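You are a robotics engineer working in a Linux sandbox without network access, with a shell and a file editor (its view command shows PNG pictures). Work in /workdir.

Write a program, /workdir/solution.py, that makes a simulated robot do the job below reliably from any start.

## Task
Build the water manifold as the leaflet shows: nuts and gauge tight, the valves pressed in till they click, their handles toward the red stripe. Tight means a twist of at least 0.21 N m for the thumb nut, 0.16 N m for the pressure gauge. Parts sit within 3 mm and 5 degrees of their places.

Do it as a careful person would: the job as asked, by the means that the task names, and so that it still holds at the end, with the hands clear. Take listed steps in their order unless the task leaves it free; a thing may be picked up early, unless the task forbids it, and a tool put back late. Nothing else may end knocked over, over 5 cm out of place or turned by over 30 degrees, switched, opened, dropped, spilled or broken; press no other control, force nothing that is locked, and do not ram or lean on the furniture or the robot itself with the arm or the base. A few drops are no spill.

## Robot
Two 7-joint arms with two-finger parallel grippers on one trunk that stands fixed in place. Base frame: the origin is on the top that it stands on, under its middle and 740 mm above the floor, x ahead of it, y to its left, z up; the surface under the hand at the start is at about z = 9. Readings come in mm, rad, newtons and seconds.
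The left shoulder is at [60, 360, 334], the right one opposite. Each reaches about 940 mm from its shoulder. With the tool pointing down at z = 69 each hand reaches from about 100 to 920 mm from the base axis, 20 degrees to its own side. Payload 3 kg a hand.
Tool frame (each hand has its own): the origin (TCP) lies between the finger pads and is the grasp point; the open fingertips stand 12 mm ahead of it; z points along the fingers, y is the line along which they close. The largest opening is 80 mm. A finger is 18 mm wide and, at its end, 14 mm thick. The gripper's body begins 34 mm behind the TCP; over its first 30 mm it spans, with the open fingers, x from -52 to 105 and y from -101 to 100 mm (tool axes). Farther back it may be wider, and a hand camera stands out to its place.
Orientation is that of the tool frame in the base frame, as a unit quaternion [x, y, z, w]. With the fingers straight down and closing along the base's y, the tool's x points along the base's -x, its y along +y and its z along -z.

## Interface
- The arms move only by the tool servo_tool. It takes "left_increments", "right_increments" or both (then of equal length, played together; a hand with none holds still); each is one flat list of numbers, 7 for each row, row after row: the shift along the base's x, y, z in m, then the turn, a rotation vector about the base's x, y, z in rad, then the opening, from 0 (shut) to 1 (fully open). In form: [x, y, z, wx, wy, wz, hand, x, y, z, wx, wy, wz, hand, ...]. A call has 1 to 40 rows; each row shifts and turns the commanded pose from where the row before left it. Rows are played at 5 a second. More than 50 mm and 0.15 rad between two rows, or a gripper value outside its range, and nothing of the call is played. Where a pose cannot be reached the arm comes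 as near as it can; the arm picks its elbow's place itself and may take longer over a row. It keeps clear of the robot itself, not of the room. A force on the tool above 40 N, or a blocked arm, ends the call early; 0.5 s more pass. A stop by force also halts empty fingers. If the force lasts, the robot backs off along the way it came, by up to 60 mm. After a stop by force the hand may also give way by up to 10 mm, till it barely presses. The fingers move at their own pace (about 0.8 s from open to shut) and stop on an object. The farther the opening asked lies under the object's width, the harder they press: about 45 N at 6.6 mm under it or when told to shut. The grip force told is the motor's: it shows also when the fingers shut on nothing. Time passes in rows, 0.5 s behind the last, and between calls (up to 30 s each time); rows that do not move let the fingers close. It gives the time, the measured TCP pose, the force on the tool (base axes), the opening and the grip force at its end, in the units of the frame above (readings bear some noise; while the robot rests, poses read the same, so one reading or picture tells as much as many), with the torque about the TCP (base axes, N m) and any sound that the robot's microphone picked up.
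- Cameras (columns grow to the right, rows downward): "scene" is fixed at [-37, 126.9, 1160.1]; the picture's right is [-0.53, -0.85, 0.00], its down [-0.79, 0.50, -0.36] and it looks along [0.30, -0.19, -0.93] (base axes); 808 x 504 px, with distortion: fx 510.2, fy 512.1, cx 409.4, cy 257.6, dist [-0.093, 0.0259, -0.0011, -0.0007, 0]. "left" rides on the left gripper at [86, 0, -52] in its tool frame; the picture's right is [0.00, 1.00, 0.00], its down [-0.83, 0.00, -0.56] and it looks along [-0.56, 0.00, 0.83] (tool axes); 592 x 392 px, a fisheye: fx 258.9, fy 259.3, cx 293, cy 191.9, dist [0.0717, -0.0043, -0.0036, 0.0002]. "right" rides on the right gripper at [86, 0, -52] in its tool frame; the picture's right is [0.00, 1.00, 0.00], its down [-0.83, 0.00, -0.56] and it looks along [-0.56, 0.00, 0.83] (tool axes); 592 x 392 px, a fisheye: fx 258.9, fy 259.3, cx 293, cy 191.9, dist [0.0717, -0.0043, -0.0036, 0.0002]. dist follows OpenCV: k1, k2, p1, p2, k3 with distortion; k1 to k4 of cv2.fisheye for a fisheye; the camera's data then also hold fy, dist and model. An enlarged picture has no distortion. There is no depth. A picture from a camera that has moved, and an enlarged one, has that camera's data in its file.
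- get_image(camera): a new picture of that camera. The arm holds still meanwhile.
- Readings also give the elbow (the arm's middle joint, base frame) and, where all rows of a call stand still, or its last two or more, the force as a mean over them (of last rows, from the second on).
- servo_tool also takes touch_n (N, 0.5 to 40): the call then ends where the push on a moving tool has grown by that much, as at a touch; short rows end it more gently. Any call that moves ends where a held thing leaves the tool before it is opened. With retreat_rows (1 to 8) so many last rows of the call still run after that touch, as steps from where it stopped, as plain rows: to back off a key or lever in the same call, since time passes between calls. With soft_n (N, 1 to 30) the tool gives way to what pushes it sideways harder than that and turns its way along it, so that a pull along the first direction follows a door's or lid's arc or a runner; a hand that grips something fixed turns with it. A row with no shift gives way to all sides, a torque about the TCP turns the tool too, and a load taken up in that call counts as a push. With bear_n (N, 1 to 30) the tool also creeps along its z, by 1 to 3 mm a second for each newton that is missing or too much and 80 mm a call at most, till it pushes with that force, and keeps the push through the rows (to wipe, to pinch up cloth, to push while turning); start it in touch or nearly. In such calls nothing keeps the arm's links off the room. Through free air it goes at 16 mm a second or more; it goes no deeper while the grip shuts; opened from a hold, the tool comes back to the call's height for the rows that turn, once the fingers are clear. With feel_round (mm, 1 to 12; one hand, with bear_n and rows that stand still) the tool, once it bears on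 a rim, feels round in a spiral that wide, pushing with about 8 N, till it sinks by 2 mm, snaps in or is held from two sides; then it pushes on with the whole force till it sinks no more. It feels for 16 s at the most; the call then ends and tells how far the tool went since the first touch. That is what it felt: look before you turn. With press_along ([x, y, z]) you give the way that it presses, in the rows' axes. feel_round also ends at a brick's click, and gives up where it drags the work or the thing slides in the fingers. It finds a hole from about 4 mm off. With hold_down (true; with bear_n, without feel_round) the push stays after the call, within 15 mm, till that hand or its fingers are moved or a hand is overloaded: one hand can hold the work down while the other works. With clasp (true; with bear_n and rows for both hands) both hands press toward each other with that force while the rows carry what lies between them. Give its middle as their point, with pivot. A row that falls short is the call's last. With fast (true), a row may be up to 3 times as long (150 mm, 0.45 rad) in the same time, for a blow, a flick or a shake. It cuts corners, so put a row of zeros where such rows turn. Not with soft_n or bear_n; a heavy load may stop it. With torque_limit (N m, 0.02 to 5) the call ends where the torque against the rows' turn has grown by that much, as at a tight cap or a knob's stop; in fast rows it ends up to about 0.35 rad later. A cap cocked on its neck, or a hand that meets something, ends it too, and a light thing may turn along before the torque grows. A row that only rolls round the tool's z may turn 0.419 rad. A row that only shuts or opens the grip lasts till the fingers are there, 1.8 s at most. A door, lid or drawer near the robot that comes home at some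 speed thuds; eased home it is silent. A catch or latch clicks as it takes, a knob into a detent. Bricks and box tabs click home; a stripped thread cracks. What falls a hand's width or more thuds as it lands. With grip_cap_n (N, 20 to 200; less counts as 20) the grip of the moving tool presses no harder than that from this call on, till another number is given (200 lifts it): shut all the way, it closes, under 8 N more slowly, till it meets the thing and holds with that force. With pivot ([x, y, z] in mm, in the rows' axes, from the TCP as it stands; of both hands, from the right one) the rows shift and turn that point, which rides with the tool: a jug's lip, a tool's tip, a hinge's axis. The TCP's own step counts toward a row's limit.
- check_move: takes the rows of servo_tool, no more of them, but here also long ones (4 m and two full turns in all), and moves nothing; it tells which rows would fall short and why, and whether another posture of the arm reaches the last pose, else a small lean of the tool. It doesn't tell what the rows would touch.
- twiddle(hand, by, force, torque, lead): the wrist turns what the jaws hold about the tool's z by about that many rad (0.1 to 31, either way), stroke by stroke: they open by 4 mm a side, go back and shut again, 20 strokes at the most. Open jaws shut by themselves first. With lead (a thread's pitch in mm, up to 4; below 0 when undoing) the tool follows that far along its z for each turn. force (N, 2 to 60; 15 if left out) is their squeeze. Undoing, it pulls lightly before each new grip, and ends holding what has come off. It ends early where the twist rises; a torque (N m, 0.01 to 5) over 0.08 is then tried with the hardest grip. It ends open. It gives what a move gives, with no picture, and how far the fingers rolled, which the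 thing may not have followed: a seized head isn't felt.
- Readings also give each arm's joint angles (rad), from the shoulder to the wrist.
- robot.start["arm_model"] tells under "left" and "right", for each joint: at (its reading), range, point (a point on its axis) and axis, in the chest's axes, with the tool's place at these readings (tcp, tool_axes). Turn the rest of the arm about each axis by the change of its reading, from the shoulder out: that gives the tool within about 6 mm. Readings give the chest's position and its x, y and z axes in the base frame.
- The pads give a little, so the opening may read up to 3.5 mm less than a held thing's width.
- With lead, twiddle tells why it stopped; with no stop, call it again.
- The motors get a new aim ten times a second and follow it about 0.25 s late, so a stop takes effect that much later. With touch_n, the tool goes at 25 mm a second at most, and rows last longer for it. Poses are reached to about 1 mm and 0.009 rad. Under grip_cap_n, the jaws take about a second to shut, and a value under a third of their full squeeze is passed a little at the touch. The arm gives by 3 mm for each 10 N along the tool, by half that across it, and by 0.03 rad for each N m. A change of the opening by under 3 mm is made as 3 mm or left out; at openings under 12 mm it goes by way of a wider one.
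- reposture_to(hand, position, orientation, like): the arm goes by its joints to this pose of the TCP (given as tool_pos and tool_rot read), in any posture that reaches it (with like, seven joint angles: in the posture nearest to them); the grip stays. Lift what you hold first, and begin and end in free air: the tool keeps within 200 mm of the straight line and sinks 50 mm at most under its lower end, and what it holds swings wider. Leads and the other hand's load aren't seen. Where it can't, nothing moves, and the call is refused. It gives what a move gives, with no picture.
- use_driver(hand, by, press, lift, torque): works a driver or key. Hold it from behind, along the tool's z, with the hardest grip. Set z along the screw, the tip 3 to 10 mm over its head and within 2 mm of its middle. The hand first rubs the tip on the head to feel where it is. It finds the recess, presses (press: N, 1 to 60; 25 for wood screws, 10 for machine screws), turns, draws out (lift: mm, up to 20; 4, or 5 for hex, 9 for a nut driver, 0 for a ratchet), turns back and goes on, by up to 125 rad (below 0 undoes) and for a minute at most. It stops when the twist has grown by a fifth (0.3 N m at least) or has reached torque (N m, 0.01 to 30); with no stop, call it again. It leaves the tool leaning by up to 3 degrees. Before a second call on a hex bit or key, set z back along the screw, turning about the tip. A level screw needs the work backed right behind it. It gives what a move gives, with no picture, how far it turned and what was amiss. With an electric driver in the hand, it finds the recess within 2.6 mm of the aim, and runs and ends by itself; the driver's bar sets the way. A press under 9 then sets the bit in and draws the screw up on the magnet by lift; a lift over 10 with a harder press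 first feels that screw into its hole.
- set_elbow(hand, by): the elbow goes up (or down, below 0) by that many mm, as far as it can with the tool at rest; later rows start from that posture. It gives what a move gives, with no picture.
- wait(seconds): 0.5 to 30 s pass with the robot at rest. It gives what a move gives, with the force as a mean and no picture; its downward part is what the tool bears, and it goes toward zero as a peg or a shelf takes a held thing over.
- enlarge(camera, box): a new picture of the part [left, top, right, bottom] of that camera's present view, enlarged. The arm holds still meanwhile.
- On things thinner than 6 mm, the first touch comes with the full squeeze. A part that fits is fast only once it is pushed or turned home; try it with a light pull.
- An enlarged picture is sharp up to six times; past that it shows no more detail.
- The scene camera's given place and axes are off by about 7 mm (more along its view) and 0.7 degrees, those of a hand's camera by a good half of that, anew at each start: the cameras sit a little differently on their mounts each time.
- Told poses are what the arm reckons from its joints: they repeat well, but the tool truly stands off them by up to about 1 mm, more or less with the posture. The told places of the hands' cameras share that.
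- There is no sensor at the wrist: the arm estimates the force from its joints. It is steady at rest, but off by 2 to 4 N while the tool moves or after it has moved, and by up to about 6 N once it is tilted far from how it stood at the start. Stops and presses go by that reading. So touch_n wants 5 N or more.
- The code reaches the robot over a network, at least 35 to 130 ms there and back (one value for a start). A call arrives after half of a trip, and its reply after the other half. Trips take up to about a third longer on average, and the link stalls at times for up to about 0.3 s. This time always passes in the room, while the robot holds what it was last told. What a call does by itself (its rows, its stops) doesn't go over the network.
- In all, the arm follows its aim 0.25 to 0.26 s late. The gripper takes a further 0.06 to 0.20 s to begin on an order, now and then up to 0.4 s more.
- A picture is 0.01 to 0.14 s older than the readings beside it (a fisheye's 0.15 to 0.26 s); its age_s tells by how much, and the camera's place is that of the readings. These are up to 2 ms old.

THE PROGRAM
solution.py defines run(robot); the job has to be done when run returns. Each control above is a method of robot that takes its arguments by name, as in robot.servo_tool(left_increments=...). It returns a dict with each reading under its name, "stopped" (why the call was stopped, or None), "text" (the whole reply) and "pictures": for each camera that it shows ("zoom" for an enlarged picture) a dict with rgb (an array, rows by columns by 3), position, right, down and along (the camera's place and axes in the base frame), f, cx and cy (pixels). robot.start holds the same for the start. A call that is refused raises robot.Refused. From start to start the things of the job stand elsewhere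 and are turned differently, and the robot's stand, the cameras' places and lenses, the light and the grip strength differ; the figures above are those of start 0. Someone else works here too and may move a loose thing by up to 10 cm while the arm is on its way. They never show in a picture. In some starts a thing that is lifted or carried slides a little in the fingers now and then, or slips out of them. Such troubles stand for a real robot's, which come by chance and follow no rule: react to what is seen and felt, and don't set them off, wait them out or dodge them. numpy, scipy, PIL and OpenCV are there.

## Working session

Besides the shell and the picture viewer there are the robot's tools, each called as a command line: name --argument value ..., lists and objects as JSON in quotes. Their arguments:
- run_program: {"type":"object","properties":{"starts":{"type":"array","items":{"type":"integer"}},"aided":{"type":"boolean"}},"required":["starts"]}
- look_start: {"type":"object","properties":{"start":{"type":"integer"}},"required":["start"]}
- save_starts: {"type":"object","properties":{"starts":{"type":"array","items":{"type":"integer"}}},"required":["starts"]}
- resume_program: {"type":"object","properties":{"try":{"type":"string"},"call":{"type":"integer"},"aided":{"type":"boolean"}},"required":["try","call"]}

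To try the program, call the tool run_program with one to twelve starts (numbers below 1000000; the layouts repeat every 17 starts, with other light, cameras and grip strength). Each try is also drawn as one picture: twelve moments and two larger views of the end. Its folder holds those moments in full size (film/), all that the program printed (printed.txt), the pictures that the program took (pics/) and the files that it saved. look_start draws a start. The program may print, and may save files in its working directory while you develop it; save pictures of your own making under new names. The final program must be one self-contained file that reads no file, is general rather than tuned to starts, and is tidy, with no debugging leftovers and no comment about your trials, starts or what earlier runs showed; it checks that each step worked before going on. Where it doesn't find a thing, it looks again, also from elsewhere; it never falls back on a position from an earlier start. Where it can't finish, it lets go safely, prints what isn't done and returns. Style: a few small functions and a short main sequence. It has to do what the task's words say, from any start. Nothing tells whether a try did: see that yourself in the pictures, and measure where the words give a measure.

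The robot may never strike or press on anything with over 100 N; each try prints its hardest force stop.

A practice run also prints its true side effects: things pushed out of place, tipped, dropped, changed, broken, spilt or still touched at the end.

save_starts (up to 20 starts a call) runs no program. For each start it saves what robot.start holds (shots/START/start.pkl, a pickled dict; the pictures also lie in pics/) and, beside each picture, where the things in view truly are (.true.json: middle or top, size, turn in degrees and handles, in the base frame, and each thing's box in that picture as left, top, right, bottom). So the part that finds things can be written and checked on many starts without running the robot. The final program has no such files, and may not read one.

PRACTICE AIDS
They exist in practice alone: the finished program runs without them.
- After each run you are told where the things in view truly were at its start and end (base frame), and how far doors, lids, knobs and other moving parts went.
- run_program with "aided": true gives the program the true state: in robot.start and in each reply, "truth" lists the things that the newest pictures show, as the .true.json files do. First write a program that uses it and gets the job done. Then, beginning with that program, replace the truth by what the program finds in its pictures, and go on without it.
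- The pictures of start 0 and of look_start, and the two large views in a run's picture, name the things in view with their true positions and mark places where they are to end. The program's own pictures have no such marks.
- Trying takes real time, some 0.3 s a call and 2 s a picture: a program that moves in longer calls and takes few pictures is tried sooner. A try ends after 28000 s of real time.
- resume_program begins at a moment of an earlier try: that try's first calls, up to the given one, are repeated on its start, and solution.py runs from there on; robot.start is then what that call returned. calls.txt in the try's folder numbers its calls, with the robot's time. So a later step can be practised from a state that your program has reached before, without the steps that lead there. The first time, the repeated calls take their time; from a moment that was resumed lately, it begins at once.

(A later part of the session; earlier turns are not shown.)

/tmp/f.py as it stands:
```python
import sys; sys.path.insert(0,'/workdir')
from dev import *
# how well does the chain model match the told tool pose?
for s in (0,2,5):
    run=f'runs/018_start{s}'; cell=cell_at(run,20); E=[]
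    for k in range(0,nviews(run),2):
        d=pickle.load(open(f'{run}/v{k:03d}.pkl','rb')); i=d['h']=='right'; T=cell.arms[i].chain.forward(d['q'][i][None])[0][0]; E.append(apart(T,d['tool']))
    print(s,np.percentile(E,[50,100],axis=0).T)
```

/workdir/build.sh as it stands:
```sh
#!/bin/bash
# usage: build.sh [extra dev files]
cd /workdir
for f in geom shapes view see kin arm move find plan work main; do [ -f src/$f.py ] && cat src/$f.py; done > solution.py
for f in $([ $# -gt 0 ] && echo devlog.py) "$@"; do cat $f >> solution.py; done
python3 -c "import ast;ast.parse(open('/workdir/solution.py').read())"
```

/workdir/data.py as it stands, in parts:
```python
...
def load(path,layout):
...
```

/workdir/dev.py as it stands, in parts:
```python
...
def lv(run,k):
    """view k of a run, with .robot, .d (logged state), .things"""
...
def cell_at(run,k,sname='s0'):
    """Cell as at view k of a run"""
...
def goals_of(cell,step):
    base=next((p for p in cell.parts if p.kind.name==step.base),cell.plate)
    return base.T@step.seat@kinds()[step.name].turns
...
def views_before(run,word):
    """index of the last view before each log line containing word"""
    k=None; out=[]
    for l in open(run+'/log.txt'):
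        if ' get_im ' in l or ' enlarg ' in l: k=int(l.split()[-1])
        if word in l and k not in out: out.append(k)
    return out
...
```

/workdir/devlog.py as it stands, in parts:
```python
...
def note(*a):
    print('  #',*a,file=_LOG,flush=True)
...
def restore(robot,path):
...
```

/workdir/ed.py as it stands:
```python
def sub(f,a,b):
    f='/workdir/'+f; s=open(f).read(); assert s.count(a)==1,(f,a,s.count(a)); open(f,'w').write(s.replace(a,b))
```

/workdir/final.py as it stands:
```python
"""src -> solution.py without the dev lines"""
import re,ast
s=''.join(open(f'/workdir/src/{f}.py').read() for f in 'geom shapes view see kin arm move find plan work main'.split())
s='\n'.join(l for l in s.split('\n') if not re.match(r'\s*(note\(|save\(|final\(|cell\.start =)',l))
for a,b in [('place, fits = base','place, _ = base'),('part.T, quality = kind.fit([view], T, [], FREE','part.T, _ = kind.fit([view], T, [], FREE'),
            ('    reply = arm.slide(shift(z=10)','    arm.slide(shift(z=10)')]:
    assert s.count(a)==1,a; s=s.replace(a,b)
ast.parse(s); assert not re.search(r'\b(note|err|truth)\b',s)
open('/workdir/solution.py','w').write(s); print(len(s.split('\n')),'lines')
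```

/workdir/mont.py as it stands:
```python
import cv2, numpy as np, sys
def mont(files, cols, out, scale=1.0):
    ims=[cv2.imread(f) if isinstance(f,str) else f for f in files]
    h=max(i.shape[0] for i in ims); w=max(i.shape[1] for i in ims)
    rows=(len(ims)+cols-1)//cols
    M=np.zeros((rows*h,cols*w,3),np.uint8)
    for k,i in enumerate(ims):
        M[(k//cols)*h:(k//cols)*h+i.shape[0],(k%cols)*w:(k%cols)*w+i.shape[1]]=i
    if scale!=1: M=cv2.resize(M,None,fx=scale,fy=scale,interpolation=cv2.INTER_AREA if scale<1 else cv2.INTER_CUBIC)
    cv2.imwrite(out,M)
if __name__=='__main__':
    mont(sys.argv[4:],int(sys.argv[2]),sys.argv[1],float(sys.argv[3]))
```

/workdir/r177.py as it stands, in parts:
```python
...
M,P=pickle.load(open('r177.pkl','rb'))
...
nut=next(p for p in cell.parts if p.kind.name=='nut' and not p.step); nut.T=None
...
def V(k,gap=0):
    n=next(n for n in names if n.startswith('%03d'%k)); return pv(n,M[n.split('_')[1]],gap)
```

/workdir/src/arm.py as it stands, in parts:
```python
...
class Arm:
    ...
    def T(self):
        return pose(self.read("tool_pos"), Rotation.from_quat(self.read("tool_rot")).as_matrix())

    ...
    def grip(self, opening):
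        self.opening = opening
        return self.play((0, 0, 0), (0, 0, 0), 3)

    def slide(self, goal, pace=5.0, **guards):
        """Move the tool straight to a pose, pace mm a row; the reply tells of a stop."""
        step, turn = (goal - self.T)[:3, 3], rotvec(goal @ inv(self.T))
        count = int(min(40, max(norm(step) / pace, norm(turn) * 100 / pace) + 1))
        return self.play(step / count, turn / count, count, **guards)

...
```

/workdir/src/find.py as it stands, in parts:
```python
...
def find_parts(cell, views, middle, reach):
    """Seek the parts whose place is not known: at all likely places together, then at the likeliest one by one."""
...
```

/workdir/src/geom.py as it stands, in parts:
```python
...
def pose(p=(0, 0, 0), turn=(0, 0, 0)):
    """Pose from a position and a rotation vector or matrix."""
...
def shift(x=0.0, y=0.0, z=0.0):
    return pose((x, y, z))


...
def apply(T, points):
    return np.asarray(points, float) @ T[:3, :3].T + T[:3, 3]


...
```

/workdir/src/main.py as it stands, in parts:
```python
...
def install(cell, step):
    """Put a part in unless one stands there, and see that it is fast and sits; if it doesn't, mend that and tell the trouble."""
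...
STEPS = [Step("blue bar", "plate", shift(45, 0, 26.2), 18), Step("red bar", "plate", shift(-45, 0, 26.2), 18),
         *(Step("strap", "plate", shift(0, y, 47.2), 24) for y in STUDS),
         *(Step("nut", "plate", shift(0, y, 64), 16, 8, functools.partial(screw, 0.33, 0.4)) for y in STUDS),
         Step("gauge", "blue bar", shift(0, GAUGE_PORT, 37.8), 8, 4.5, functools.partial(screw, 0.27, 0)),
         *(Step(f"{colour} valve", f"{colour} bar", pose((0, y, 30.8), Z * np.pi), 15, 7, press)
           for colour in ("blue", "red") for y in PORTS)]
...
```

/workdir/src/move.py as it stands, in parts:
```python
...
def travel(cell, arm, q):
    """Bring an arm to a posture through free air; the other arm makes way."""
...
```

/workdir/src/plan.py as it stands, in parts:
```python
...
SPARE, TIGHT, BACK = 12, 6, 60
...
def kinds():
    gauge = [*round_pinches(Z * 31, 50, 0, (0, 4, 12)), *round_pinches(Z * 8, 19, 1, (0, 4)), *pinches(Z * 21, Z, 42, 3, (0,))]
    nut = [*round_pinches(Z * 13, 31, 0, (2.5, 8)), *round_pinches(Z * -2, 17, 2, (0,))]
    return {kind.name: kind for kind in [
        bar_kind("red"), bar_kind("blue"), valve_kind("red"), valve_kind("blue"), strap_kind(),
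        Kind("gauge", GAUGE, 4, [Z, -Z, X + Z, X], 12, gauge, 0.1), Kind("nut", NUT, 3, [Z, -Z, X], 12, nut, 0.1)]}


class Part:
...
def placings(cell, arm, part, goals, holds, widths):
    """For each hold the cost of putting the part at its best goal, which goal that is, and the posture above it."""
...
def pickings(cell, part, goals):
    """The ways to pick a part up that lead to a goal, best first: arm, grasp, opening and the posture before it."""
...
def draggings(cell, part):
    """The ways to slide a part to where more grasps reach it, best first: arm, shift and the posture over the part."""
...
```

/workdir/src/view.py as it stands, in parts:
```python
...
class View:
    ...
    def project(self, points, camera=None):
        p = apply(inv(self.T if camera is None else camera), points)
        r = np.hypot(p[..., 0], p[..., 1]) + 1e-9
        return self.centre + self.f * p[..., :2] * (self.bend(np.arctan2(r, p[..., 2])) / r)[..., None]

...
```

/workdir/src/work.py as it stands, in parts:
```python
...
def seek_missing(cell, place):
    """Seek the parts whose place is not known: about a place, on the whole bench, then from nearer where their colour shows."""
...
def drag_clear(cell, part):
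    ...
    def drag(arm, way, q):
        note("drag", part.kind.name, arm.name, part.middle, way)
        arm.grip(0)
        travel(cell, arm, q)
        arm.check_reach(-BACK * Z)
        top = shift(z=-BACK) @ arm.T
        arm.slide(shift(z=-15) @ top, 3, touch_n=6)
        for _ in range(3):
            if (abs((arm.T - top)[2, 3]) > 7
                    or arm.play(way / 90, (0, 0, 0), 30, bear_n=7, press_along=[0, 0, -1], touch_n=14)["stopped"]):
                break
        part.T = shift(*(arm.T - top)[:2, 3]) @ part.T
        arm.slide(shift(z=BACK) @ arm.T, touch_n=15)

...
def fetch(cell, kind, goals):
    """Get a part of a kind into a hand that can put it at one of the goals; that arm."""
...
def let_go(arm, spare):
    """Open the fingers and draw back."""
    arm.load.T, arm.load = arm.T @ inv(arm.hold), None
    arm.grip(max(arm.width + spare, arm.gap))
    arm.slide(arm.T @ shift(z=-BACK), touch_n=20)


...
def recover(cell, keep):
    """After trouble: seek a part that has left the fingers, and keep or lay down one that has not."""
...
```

resume_program --try "041_start177" --call 364

```text
start 177: the program ran to its end; ended at 836 s after 9 calls; force stops 1, the hardest at 55 N; side effects: none; picture: runs/042_start177/film.png
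truly, at the start (base frame, mm): hot water manifold middle [382.0, 345.0, 23.0], turned 0.0 degrees; cold water manifold middle [409.0, 262.0, 23.0], turned -4.0 degrees; clamp strap middle [126.0, 499.0, 9.0], turned 89.0 degrees; clamp strap middle [421.0, 490.0, 9.0], turned 153.0 degrees; hot outlet valve middle [675.0, -268.0, 12.0], turned 52.0 degrees; hot outlet valve middle [512.0, -57.0, 12.0], turned -122.0 degrees; hot outlet valve middle [108.0, -65.0, 12.0], turned -52.0 degrees; cold outlet valve middle [223.0, -291.0, 12.0], turned -170.0 degrees; cold outlet valve middle [347.0, -527.0, 12.0], turned 83.0 degrees; cold outlet valve middle [535.0, -182.0, 12.0], turned -18.0 degrees; thumb nut middle [408.0, -380.0, 30.0], turned -120.0 degrees; thumb nut middle [473.0, -334.0, 30.0], turned -84.0 degrees; pressure gauge middle [225.0, -52.0, 21.0], turned -162.0 degrees; manifold leaflet middle [713.0, 10.0, 133.0], turned -91.0 degrees
truly, at the end (base frame, mm): hot water manifold middle [295.0, 23.0, 49.0], turned -90.0 degrees; cold water manifold middle [385.0, 23.0, 49.0], turned -90.0 degrees; clamp strap middle [340.0, -124.0, 56.0], turned 90.0 degrees; clamp strap middle [340.0, 144.0, 55.0], turned 91.0 degrees; hot outlet valve middle [675.0, -268.0, 12.0], turned 52.0 degrees; hot outlet valve middle [512.0, -57.0, 12.0], turned -122.0 degrees; hot outlet valve middle [108.0, -65.0, 12.0], turned -52.0 degrees; cold outlet valve middle [223.0, -291.0, 12.0], turned -170.0 degrees; cold outlet valve middle [347.0, -527.0, 12.0], turned 83.0 degrees; cold outlet valve middle [535.0, -182.0, 12.0], turned -18.0 degrees; thumb nut middle [644.0, -206.0, 12.0], turned 33.0 degrees; thumb nut middle [340.0, 145.0, 73.0], turned -56.0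 degrees; pressure gauge middle [225.0, -52.0, 21.0], turned -162.0 degrees; manifold leaflet middle [713.0, 11.0, 133.0], turned -91.0 degrees
left [352.0, 99.5, 44.1] [-1.1, -1.7, 0.1]
(0, -60) 822.1 [350.8, 95.7, 42.9] [-1.2, -1.0, 0.7] stopped in row 4 (left hand): the force on the tool passed its limit at 55 N (the readings are from after the stop); the commanded pose is now the measured one
(60, 0) 823.1 [352.3, 95.7, 43.0] [-1.3, -1.4, -0.5] stopped in row 3 (left hand): the force on the tool changed by as much as was asked; the commanded pose now lies on the row's line, as far along as the tool got
(-60, 0) 824.3 [350.5, 95.3, 42.1] [-1.3, -0.5, 0.0] stopped in row 4 (left hand): the force on the tool changed by as much as was asked; the commanded pose now lies on the row's line, as far along as the tool got
(10, 0) 828.2 [353.3, 94.2, 42.0] [-1.2, 1.0, -0.2] stopped in row 17 (left hand): the force on the tool changed by as much as was asked; the commanded pose now lies on the row's line, as far along as the tool got
(0, 60) 829.8 [352.8, 97.3, 41.7] [-2.0, -1.5, -0.4] stopped in row 6 (left hand): the force on the tool changed by as much as was asked; the commanded pose now lies on the row's line, as far along as the tool got
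(0, 60) 831.5 [351.8, 102.4, 42.8] [1.2, -0.6, -0.4] stopped in row 6 (left hand): the force on the tool changed by as much as was asked; the commanded pose now lies on the row's line, as far along as the tool got
(0, 60) 833.1 [351.3, 105.6, 42.9] [-0.7, 0.5, -1.1] stopped in row 6 (left hand): the force on the tool changed by as much as was asked; the commanded pose now lies on the row's line, as far along as the tool got
```

```bash
cd /workdir && python3 - <<'E'
from ed import sub
sub('src/work.py','''            if (abs((arm.T - top)[2, 3]) > 7
''','''            if (not -4 < (arm.T - top)[2, 3] < 14
''')
E
awk '$2>1405 && $2<1425' runs/038_start141/calls.txt; sed -i 's/for d in .*:$/for d in ((-15,26),(-15,26),(-15,26),(0,60),(0,-60)):/' t10.py && ./build.sh t10.py && cat t10.py
```

```text
447 1406.0 s reposture_to
448 1409.1 s reposture_to
449 1409.2 s check_move
450 1414.1 s servo_tool
451 1420.7 s servo_tool
452 1422.9 s servo_tool
453 1424.4 s reposture_to

def run(robot):
    r=robot.wait(seconds=.5); h=min(('left','right'),key=lambda h:r[h+'_tool_pos'][2]); print(h,r[h+'_tool_pos'],r[h+'_contact_force'])
    for d in ((-15,26),(-15,26),(-15,26),(0,60),(0,-60)):
        r=robot.servo_tool(**{h+'_increments':[d[0]/30000,d[1]/30000,0,0,0,0,0]*30},bear_n=7,press_along=[0,0,-1],touch_n=14)
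        print(d,r['time_s'],r[h+'_tool_pos'],r[h+'_contact_force'],r['stopped'])
    robot.servo_tool(**{h+'_increments':[0,0,.005,0,0,0,0]*14},touch_n=15)
```

resume_program --try "038_start141" --call 450

```text
start 141: the program ran to its end; ended at 1421 s after 7 calls; force stops 0; side effects: none; picture: runs/043_start141/film.png
truly, at the start (base frame, mm): hot water manifold middle [539.0, 334.0, 23.0], turned -13.0 degrees; cold water manifold middle [287.0, 56.0, 23.0], turned 0.0 degrees; clamp strap middle [300.0, 197.0, 9.0], turned -50.0 degrees; clamp strap middle [518.0, -35.0, 9.0], turned -128.0 degrees; hot outlet valve middle [519.0, -680.0, 12.0], turned -9.0 degrees; hot outlet valve middle [487.0, -312.0, 12.0], turned 41.0 degrees; hot outlet valve middle [551.0, -393.0, 12.0], turned -105.0 degrees; cold outlet valve middle [305.0, -717.0, 12.0], turned 156.0 degrees; cold outlet valve middle [202.0, -428.0, 12.0], turned 42.0 degrees; thumb nut middle [462.0, -456.0, 30.0], turned -74.0 degrees; thumb nut middle [468.0, -550.0, 30.0], turned -63.0 degrees; pressure gauge middle [521.0, -166.0, 21.0], turned 131.0 degrees; manifold leaflet middle [698.0, -263.0, 133.0], turned -92.0 degrees
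truly, at the end (base frame, mm): hot water manifold middle [295.0, -177.0, 49.0], turned -90.0 degrees; cold water manifold middle [385.0, -177.0, 49.0], turned -90.0 degrees; clamp strap middle [340.0, -55.0, 55.0], turned -90.0 degrees; clamp strap middle [339.0, -324.0, 55.0], turned 90.0 degrees; hot outlet valve middle [519.0, -680.0, 12.0], turned -9.0 degrees; hot outlet valve middle [487.0, -312.0, 12.0], turned 41.0 degrees; hot outlet valve middle [551.0, -393.0, 12.0], turned -105.0 degrees; cold outlet valve middle [379.0, -98.0, 90.0], turned -90.0 degrees; cold outlet valve middle [202.0, -428.0, 12.0], turned 42.0 degrees; cold outlet valve middle [163.0, -166.0, 12.0], turned -105.0 degrees; thumb nut middle [340.0, -325.0, 73.0], turned 141.0 degrees; thumb nut middle [340.0, -55.0, 73.0], turned -18.0 degrees; pressure gauge middle [385.0, -273.0, 85.0], turned 100.0 degrees
left [200.7, -247.5, 36.5] [1.1, -0.9, 0.8]
(-15, 26) 1391.2 [186.3, -221.9, 36.8] [1.3, -3.3, 7.3] None
(-15, 26) 1397.8 [170.5, -194.8, 36.8] [0.6, -2.0, 6.5] None
(-15, 26) 1404.4 [155.6, -167.0, 36.7] [2.4, -4.3, 5.9] None
(0, 60) 1411.0 [155.3, -106.9, 36.7] [-0.2, -0.3, 4.8] None
(0, -60) 1417.6 [155.7, -165.5, 36.7] [-0.8, 3.0, 5.6] None
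```

```bash
cd /workdir && export OMP_NUM_THREADS=1 OPENBLAS_NUM_THREADS=1 && python3 final.py && cat > b_.py <<'E'
from r177 import *
for g in ([(397,43),(401,80)],[(439,80),(444,0)],[(455,0),(459,0)],[(478,0),(482,0)],[(598,0),(603,0)]):
    nut.T=None; find_parts(cell,[V(*a) for a in g],(340,40,0),(140,140)); print(g,'found' if nut.T is not None else 'none')
nut.T=pose((644,-206,21.5),X*np.pi); nut.tries=1
print('options',len(pickings(cell,nut,goals_of(cell,STEPS[5]))),len(draggings(cell,nut)))
run='runs/038_start137'; ks=views_before(run,'search nut'); print(ks)
for k in ks[2:5]:
    c=cell_at(run,k); n=[p for p in c.parts if p.kind.name=='nut' and (p.T is None or p.T[1,3]>-30)][0]; n.T=None
    find_parts(c,[lv(run,k-1),lv(run,k)],(340,60,0),(140,140)); print(k,None if n.T is None else n.middle, c.plate.T[:3,3])
E
cat > a_.py <<'E'
from dev import *
import dev
dev.note=lambda *a:None
for run in sorted(glob.glob('runs/03[78]_start*'))[::2]:
    S=pickle.load(open(run+'/s0.pkl','rb')); k=views_before(run,'# fixture')[0]
    c=cell_at(run,k); c.parts=[Part(kinds()[n]) for n,_,_ in S['parts']]
    find_parts(c,[lv(run,j) for j in range(k-7,k+1)],apply(c.plate.T,(40,0,0)),(340,720))
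    print(run,[None if p.T is None else round(min(norm(p.middle-apply(T,p.kind.centre)) for n,T,_ in S['parts'] if n==p.kind.name)) for p in c.parts],flush=True)
E
(timeout 560 python3 a_.py > a_.out 2>&1 &) ; timeout 550 python3 b_.py | grep -v "score 0\.[0-5]\|score -"; sleep 200; cat a_.out
```

```text
1691 lines
  # search nut [421.1  -93.2   33.54] [ 1.  0. -0.] score 0.75 
[(397, 43), (401, 80)] found
  # search nut [350.34 115.34  53.83] [ 0.4  -0.58  0.71] score 0.63 
  # search nut [350.37 114.64  53.63] [-0.66  0.16  0.73] score 0.67 
[(439, 80), (444, 0)] none
  # search nut [354.66 113.19  27.57] [0. 0. 1.] score 0.63 
[(455, 0), (459, 0)] none
[(478, 0), (482, 0)] none
[(598, 0), (603, 0)] none
options 0 0
[16, 50, 53, 55, 57, 68]
  # search nut [317.65  28.5   29.15] [-0.  0. -1.] score 0.97 
53 [317.65  28.5   29.15] [340.23 310.29  -0.36]
  # search nut [317.23  27.74  29.09] [-0. -0. -1.] score 1.03 
55 [317.23  27.74  29.09] [340.23 310.29  -0.36]
  # search nut [317.61  27.97  29.15] [ 0. -0. -1.] score 1.30 
57 [317.61  27.97  29.15] [340.23 310.29  -0.36]
runs/037_start115 [0, 0, 0, 0, 0, 0, 0, 0, 0, 0, 0, 0, 0]
runs/037_start118 [0, 0, 0, 0, 0, 0, 0, 0, 0, 0, 0, 0, 0]
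runs/037_start122 [0, 0, 0, 0, 0, 0, 0, 0, 0, 0, 0, 0, 0]
runs/037_start126 [0, 0, 0, 0, 0, 0, 0, 0, 0, 0, 0, 0, 0]
runs/037_start128 [0, 0, 0, 0, 0, 0, 0, 0, 0, 0, 0, 0, 0]
runs/037_start130 [0, 0, 0, 0, 0, 0, 0, 0, 0, 0, 0, 0, 0]
runs/038_start136 [0, 0, 0, 0, 0, 0, 0, 0, 0, 0, 0, 0, 3]
runs/038_start138 [0, 0, 0, 0, 0, 0, 0, 0, 0, 0, 0, 0, 1]
runs/038_start142 [0, 0, 0, 0, 0, 0, 0, 0, 0, 0, 0, 0, 0]
```

```bash
cd /workdir && export OMP_NUM_THREADS=1 OPENBLAS_NUM_THREADS=1 && tail -3 a_.out && cat > b_.py <<'E'
from r177 import *
for gap in (43,38):
    nut.T=None; find_parts(cell,[V(397,gap),V(401,80)],(340,40,0),(140,140)); print(gap,'found' if nut.T is not None else 'none')
v=V(397,38); print('pixel of that find',v.project(np.array([421.1,-93.2,33.5])),'pixel of finger pad',v.project(apply(v.tool,(0,26,5))))
E
timeout 300 python3 b_.py | grep -v "score 0\.[0-5]\|score -"; grep "SAVED s[45]" runs/038_start141/log.txt; grep -B3 "SAVED s5" runs/038_start141/log.txt | cut -c1-80
cat > t10.py <<'E'

def run(robot):
    cell=restore(robot,'/workdir/runs/038_start141/s5.pkl'); kind=kinds()['nut']; P=cell.plate.T
    goals=P@shift(8,40,20)@kind.turns
    arm=fetch(cell,kind,goals); part=arm.load
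    _,(k,),(q,)=placings(cell,arm,part,goals,arm.hold[None],[arm.gap])
    travel(cell,arm,q); arm.slide(shift(z=-5)@goals[k]@arm.hold,3,touch_n=6); let_go(arm,TIGHT); print('laid at',part.middle); part.T=None
    arm.slide(shift(z=60)@arm.T); arm.grip(80); seek_missing(cell,arm.T[:3,3]-(0,80,0))
    for attempt in range(3):
        try:
            install(cell,STEPS[5]); print('nut done'); break
        except Trouble as t:
            print('Trouble',t); note('TROUBLE',t)
            with contextlib.suppress(Trouble): recover(cell,True)
E
./build.sh t10.py; n=$(grep "SAVED s5" runs/038_start141/log.txt | awk '{print $4}'); sed -n "$((n-1)),$((n+2))p" runs/038_start141/calls.txt
```

```text
runs/038_start146 [0, 0, 0, 0, 0, 0, 0, 0, 0, 0, 0, 0, 0]
runs/038_start148 [0, 0, 0, 0, 0, 0, 0, 0, 0, 0, 0, 0, 0]
runs/038_start154 [0, 0, 0, 0, 0, 0, 0, 0, 0, 0, 0, 0, 0]
  # search nut [421.1  -93.2   33.54] [ 1.  0. -0.] score 0.75 
43 found
  # search nut [421.1  -93.2   33.54] [ 1.  0. -0.] score 0.75 
38 found
pixel of that find [288.53 351.59] pixel of finger pad [357.13 290.61]
SAVED s4 call 217
SAVED s5 call 264
262 706s/1355 L repost   [302.1 -73.3 182.5] F [2.5 1.1 0.5] gap 30.4 
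264 707s/1357 L get_im   [302.5 -73.1 182.5] F [2.  0.9 0.6] gap 30.4 56
  # sits nut [-0.87 -0.48 -1.86] [0.07 0.1  0.  ] q 0.72 
SAVED s5 call 264
263 707.4 s wait
264 707.5 s get_image
265 710.4 s reposture_to
266 711.5 s wait
```

resume_program --try "038_start141" --call 264

```text
start 141: the program crashed; ended at 787 s after 14 calls; force stops 0; side effects: none; picture: runs/044_start141/film.png
truly, at the start (base frame, mm): hot water manifold middle [539.0, 334.0, 23.0], turned -13.0 degrees; cold water manifold middle [287.0, 56.0, 23.0], turned 0.0 degrees; clamp strap middle [300.0, 197.0, 9.0], turned -50.0 degrees; clamp strap middle [518.0, -35.0, 9.0], turned -128.0 degrees; hot outlet valve middle [519.0, -680.0, 12.0], turned -9.0 degrees; hot outlet valve middle [487.0, -312.0, 12.0], turned 41.0 degrees; hot outlet valve middle [551.0, -393.0, 12.0], turned -105.0 degrees; cold outlet valve middle [305.0, -717.0, 12.0], turned 156.0 degrees; cold outlet valve middle [202.0, -428.0, 12.0], turned 42.0 degrees; thumb nut middle [462.0, -456.0, 30.0], turned -74.0 degrees; thumb nut middle [468.0, -550.0, 30.0], turned -63.0 degrees; pressure gauge middle [521.0, -166.0, 21.0], turned 131.0 degrees; manifold leaflet middle [698.0, -263.0, 133.0], turned -92.0 degrees
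truly, at the end (base frame, mm): hot water manifold middle [295.0, -177.0, 49.0], turned -90.0 degrees; cold water manifold middle [385.0, -177.0, 49.0], turned -90.0 degrees; clamp strap middle [340.0, -55.0, 55.0], turned -90.0 degrees; clamp strap middle [339.0, -324.0, 56.0], turned 90.0 degrees; hot outlet valve middle [519.0, -680.0, 12.0], turned -9.0 degrees; hot outlet valve middle [487.0, -312.0, 12.0], turned 41.0 degrees; hot outlet valve middle [551.0, -393.0, 12.0], turned -105.0 degrees; cold outlet valve middle [305.0, -717.0, 12.0], turned 156.0 degrees; cold outlet valve middle [202.0, -428.0, 12.0], turned 42.0 degrees; thumb nut middle [437.0, -482.0, 30.0], turned -74.0 degrees; thumb nut middle [340.0, -55.0, 73.0], turned -18.0 degrees; pressure gauge middle [521.0, -166.0, 21.0], turned 131.0 degrees; manifold leaflet middle [698.0, -263.0, 133.0], turned -92.0 degrees
Traceback (most recent call last):
  File "solution.py", line 1803, in run
    arm=fetch(cell,kind,goals); part=arm.load
  File "solution.py", line 1447, in fetch
    pick_up(cell, kind, goals)
    ~~~~~~~^^^^^^^^^^^^^^^^^^^
  File "solution.py", line 1392, in pick_up
    raise Trouble(f"the {kind.name} lay in a tight spot") from None
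<run_path>.Trouble: the nut lay in a tight spot
```

```bash
cd /workdir && sed -i 's/shift(8,40,20)/shift(5,40,44)/' t10.py && ./build.sh t10.py && echo ok
```

```text
ok
```

resume_program --try "038_start141" --call 264

```text
start 141: the program ran to its end; ended at 1271 s after 125 calls; force stops 0; side effects: none; picture: runs/045_start141/film.png
truly, at the start (base frame, mm): hot water manifold middle [539.0, 334.0, 23.0], turned -13.0 degrees; cold water manifold middle [287.0, 56.0, 23.0], turned 0.0 degrees; clamp strap middle [300.0, 197.0, 9.0], turned -50.0 degrees; clamp strap middle [518.0, -35.0, 9.0], turned -128.0 degrees; hot outlet valve middle [519.0, -680.0, 12.0], turned -9.0 degrees; hot outlet valve middle [487.0, -312.0, 12.0], turned 41.0 degrees; hot outlet valve middle [551.0, -393.0, 12.0], turned -105.0 degrees; cold outlet valve middle [305.0, -717.0, 12.0], turned 156.0 degrees; cold outlet valve middle [202.0, -428.0, 12.0], turned 42.0 degrees; thumb nut middle [462.0, -456.0, 30.0], turned -74.0 degrees; thumb nut middle [468.0, -550.0, 30.0], turned -63.0 degrees; pressure gauge middle [521.0, -166.0, 21.0], turned 131.0 degrees; manifold leaflet middle [698.0, -263.0, 133.0], turned -92.0 degrees
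truly, at the end (base frame, mm): hot water manifold middle [295.0, -177.0, 49.0], turned -90.0 degrees; cold water manifold middle [385.0, -177.0, 49.0], turned -90.0 degrees; clamp strap middle [340.0, -55.0, 55.0], turned -90.0 degrees; clamp strap middle [339.0, -324.0, 55.0], turned 90.0 degrees; hot outlet valve middle [519.0, -680.0, 12.0], turned -9.0 degrees; hot outlet valve middle [487.0, -312.0, 12.0], turned 41.0 degrees; hot outlet valve middle [551.0, -393.0, 12.0], turned -105.0 degrees; cold outlet valve middle [305.0, -717.0, 12.0], turned 156.0 degrees; cold outlet valve middle [202.0, -428.0, 12.0], turned 42.0 degrees; cold outlet valve middle [208.0, -247.0, 12.0], turned -107.0 degrees; thumb nut middle [340.0, -325.0, 73.0], turned -68.0 degrees; thumb nut middle [340.0, -55.0, 73.0], turned -18.0 degrees; pressure gauge middle [521.0, -166.0, 21.0], turned 131.0 degrees; manifold leaflet middle [698.0, -263.0, 133.0], turned -92.0 degrees
laid at [ 344.26 -150.02   48.08]
Trouble the nut lay in a tight spot
Trouble the nut did not sit in its place
nut done
```

```bash
cd /workdir; python3 final.py; grep "#\|twiddl\|bear_n" runs/045_start141/log.txt | grep -v "search [br]\|# hold\|# aim" | sed 's/the force on the tool changed by as much as was asked.*/touch/' | cut -c1-220 | tail -42; grep -c "leant\|passed its limit" runs/045_start141/log.txt
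```

```text
1691 lines
  # search nut [ 461.84 -455.64   29.16] [-0. -0.  1.] score 1.41 
  # pick nut right 43 [ 0.   0.  15.5] [ 0.  0. -1.] [ 0. -0. -1.]
  # last look [-0.94  1.27 -0.53] [ 0.   -0.   -1.55] q 0.85 
  # search nut [ 344.41 -147.6    27.65] [0.24 0.06 0.97] score 0.84 
  # search gauge [ 519.59 -165.44   20.81] [-0. -0.  1.] score 1.25 
  # search nut [ 344.7  -147.41   27.08] [ 0.04 -0.24  0.97] score 0.80 
  # drag nut left [ 344.7  -147.41   27.08] [ -6.95 -39.39   0.  ]
311 836s/174 L servo_ {'bear_n': 7, 'press_along': [0, 0, -1], 'touch_n': 14} d=[ -2.32 -13.13   0.  ] [ 339.1 -158.2   49.2] F [0.3 4.8 6.4] gap 0.0 
312 842s/193 L servo_ {'bear_n': 7, 'press_along': [0, 0, -1], 'touch_n': 14} d=[ -2.32 -13.13   0.  ] [ 336.6 -170.9   49.3] F [2.1 3.4 7.5] gap 0.0 
313 849s/213 L servo_ {'bear_n': 7, 'press_along': [0, 0, -1], 'touch_n': 14} d=[ -2.32 -13.13   0.  ] [ 332.7 -182.1   49.3] F [3.3 2.5 6.4] gap 0.0 
  # TROUBLE the nut lay in a tight spot
  # search nut [ 335.99 -181.8    27.05] [ 0. -0.  1.] score 1.00 
  # pick nut left 43 [ 0.  0. 21.] [ 0.  0. -1.] [ 0.  0. -1.]
  # last look [ 0.45 -1.34 -0.12] [-0.   -0.    0.54] q 0.80 
  # left [-0.19 -0.23 16.22]
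345 911s/295 L servo_ {'bear_n': 8, 'feel_round': 3, 'press_along': [0, 0, -1]} d=[0. 0. 0.] [ 339.2 -325.4   92. ] F [2.  2.6 0.8] gap 31.0 the left tool went since the first touch: [3.0, 0.3, -8.3] | stopped in row 3 (
  # left after feeling [ 3.01 -0.63  8.02]
346 916s/303 L servo_ {'pivot': [0.4237329614648502, 0.015395097190037177, -0.0], 'bear_n': 6, 'torque_limit': 0.2} d=[0. 0. 0.] [ 339.4 -325.    91.6] F [-1.3  0.5  4.6] gap 31.0 
  # pull stopped in row 12 (left hand): touch
351 986s/377 L twiddl {'by': 28.0, 'lead': 1.35, 'torque': 0.33}  [ 339.2 -325.7   88.8] F [1.2 0.3 0.9] gap 48.4 fingers rolled: 16.057 | strokes: 6
  # left [ 3.01 -0.93  4.82]
352 1048s/454 L twiddl {'by': 21.68535582844244, 'lead': 1.35, 'torque': 0.33}  [ 340.1 -325.2   86.1] F [ 1.4 -0.1 -0.3] gap 48.4 fingers rolled: 15.708 | strokes: 6
  # left [ 3.91 -0.43  2.12]
353 1108s/541 L twiddl {'by': 9.535355828442427, 'lead': 1.35, 'torque': 0.33}  [ 339.9 -324.7   86.3] F [ 0.4 -0.8  1.1] gap 48.4 fingers rolled: 7.33 | strokes: 8
  # left [3.71 0.07 2.32]
354 1141s/592 L twiddl {'by': 10.43535582844244, 'lead': 1.35, 'torque': 0.33}  [ 339.9 -324.7   85.9] F [ 0.9 -1.   2.1] gap 31.3 fingers rolled: 0.035 | strokes: 5 | stopped: the arm has no room for the strokes
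  # left [3.71 0.07 1.92]
355 1173s/631 L twiddl {'by': 8.635355828442478, 'lead': 1.35, 'torque': 0.33}  [ 339.8 -324.5   85.6] F [ 0.2 -1.1  1.2] gap 31.3 fingers rolled: 0.035 | strokes: 5 | stopped: the arm has no room for the strokes
  # left [3.61 0.27 1.62]
356 1204s/678 L twiddl {'by': 8.0, 'lead': 1.35, 'torque': 0.33}  [ 339.8 -324.6   85.6] F [ 0.  -0.8  1.4] gap 31.3 fingers rolled: 0.035 | strokes: 5 | stopped: the arm has no room for the strokes
  # left [3.61 0.17 1.62]
  # sits nut [ 1.64 -0.79  0.34] [0.03 0.04 0.  ] q 0.80 
  # again nut left 43 [ 0.   0.  15.5] [ 0.  0. -1.] 0
372 1233s/717 L servo_ {'pivot': [-0.16719084422402375, -0.2023359289179325, -0.0], 'bear_n': 6, 'torque_limit': 0.2} d=[0. 0. 0.] [ 339.3 -325.4   79.2] F [ 2.4 -2.9  1. ] gap 31.3 stopped in row 2 (left hand): the torq
  # pull stopped in row 8 (left hand): touch
377 1252s/757 L twiddl {'by': 8.0, 'lead': 1.35, 'torque': 0.33}  [ 338.8 -325.6   79.4] F [ 1.3 -0.5  0.8] gap 48.7 fingers rolled: 0.384 | strokes: 2 | stopped: the twist at the wrist rose to the torque asked for
  # left [ 1.19 -1.08  0.54]
  # TROUBLE the nut did not sit in its place
  # sits nut [ 1.21 -0.49 -0.46] [-0.1  -0.05  0.  ] q 0.62 
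0
```

```bash
cd /workdir && rm -rf bak/src_p && cp -r src bak/src_p && python3 final.py && diff bak/solution_040.py solution.py
```

```text
1691 lines
90c90,91
<         t = -self.height(eye) / np.where(np.abs(speed) < 1e-9, 1e-9, speed)
---
>         speed[np.abs(speed) < 1e-9] = 1e-9
>         t = -self.height(eye) / speed
893,894c894,895
<     """Places about which the pictures show most of a colour; pale things may have brass on them."""
<     points, layers = grid(middle, reach, 4), [COLOURS.index(c) for c in (colour, "brass" if colour == "pale" else colour)]
---
>     """Places about which the pictures show most of a colour; pale and dark things may have brass on them."""
>     points, layers = grid(middle, reach, 4), [COLOURS.index(c) for c in (colour, "brass" if colour in ("pale", "dark") else colour)]
915c916,917
<         unlikely = 0.2 * leaning + max(0, abs(gaps(kind.shape, T, others)[0]) - 3) / 25
---
>         like_a_shadow = kind.colour == "dark" and gaps(kind.shape, T, [thing for thing in others if thing[0] is PLATE])[0] < 30
>         unlikely = 0.2 * leaning + 0.25 * like_a_shadow + max(0, abs(gaps(kind.shape, T, others)[0]) - 3) / 25
1188c1190
<                       for yaw in np.radians(np.arange(0, 360, 30))])
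---
>                       for yaw in np.radians(np.arange(0, 360, 30))]).reshape(-1, 4, 4)
1262c1264
<             for spot in likely_places(part.kind.colour, views, middle + 60 * X, (340, 740))[:2]:
---
>             for spot in cell.rng.permutation(likely_places(part.kind.colour, views, middle + 60 * X, (340, 740))[:10])[:3]:
1283a1286,1290
>     def loose():
>         return [part for part in cell.parts if part.kind is kind and not part.step and part.T is not None]
> 
>     if not loose():
>         seek_missing(cell, cell.plate.middle)
1285,1287c1292
<         place = cell.plate.middle
<         if loose := [part for part in cell.parts if part.kind is kind and not part.step and part.T is not None]:
<             part = min(loose, key=rank)
---
>         if part := min(loose(), key=rank, default=None):
1291c1296
<         seek_missing(cell, place)
---
>             seek_missing(cell, place)
1346c1351
<     """Slide a part out of a tight spot, with the shut fingertips on top of it."""
---
>     """Slide a part out of a tight spot, with the shut fingertips on top of it, if they feel it there and till it meets something."""
1351,1354c1356,1363
<         arm.slide(shift(z=-BACK - 20) @ arm.T, 3, touch_n=6)
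<         arm.play(way / 30, (0, 0, 0), 30, bear_n=7, press_along=[0, 0, -1])
<         arm.slide(shift(z=BACK) @ arm.T, 8)
<         part.T = pose(way) @ part.T
---
>         top = shift(z=-BACK) @ arm.T
>         arm.slide(shift(z=-15) @ top, 3, touch_n=6)
>         for _ in range(3):
>             if (not -4 < (arm.T - top)[2, 3] < 14
>                     or arm.play(way / 90, (0, 0, 0), 30, bear_n=7, press_along=[0, 0, -1], touch_n=14)["stopped"]):
>                 break
>         part.T = shift(*(arm.T - top)[:2, 3]) @ part.T
>         arm.slide(shift(z=BACK) @ arm.T, touch_n=15)
1659c1668
<         except Trouble as trouble:
---
>         except (Trouble, ValueError, IndexError) as trouble:
```

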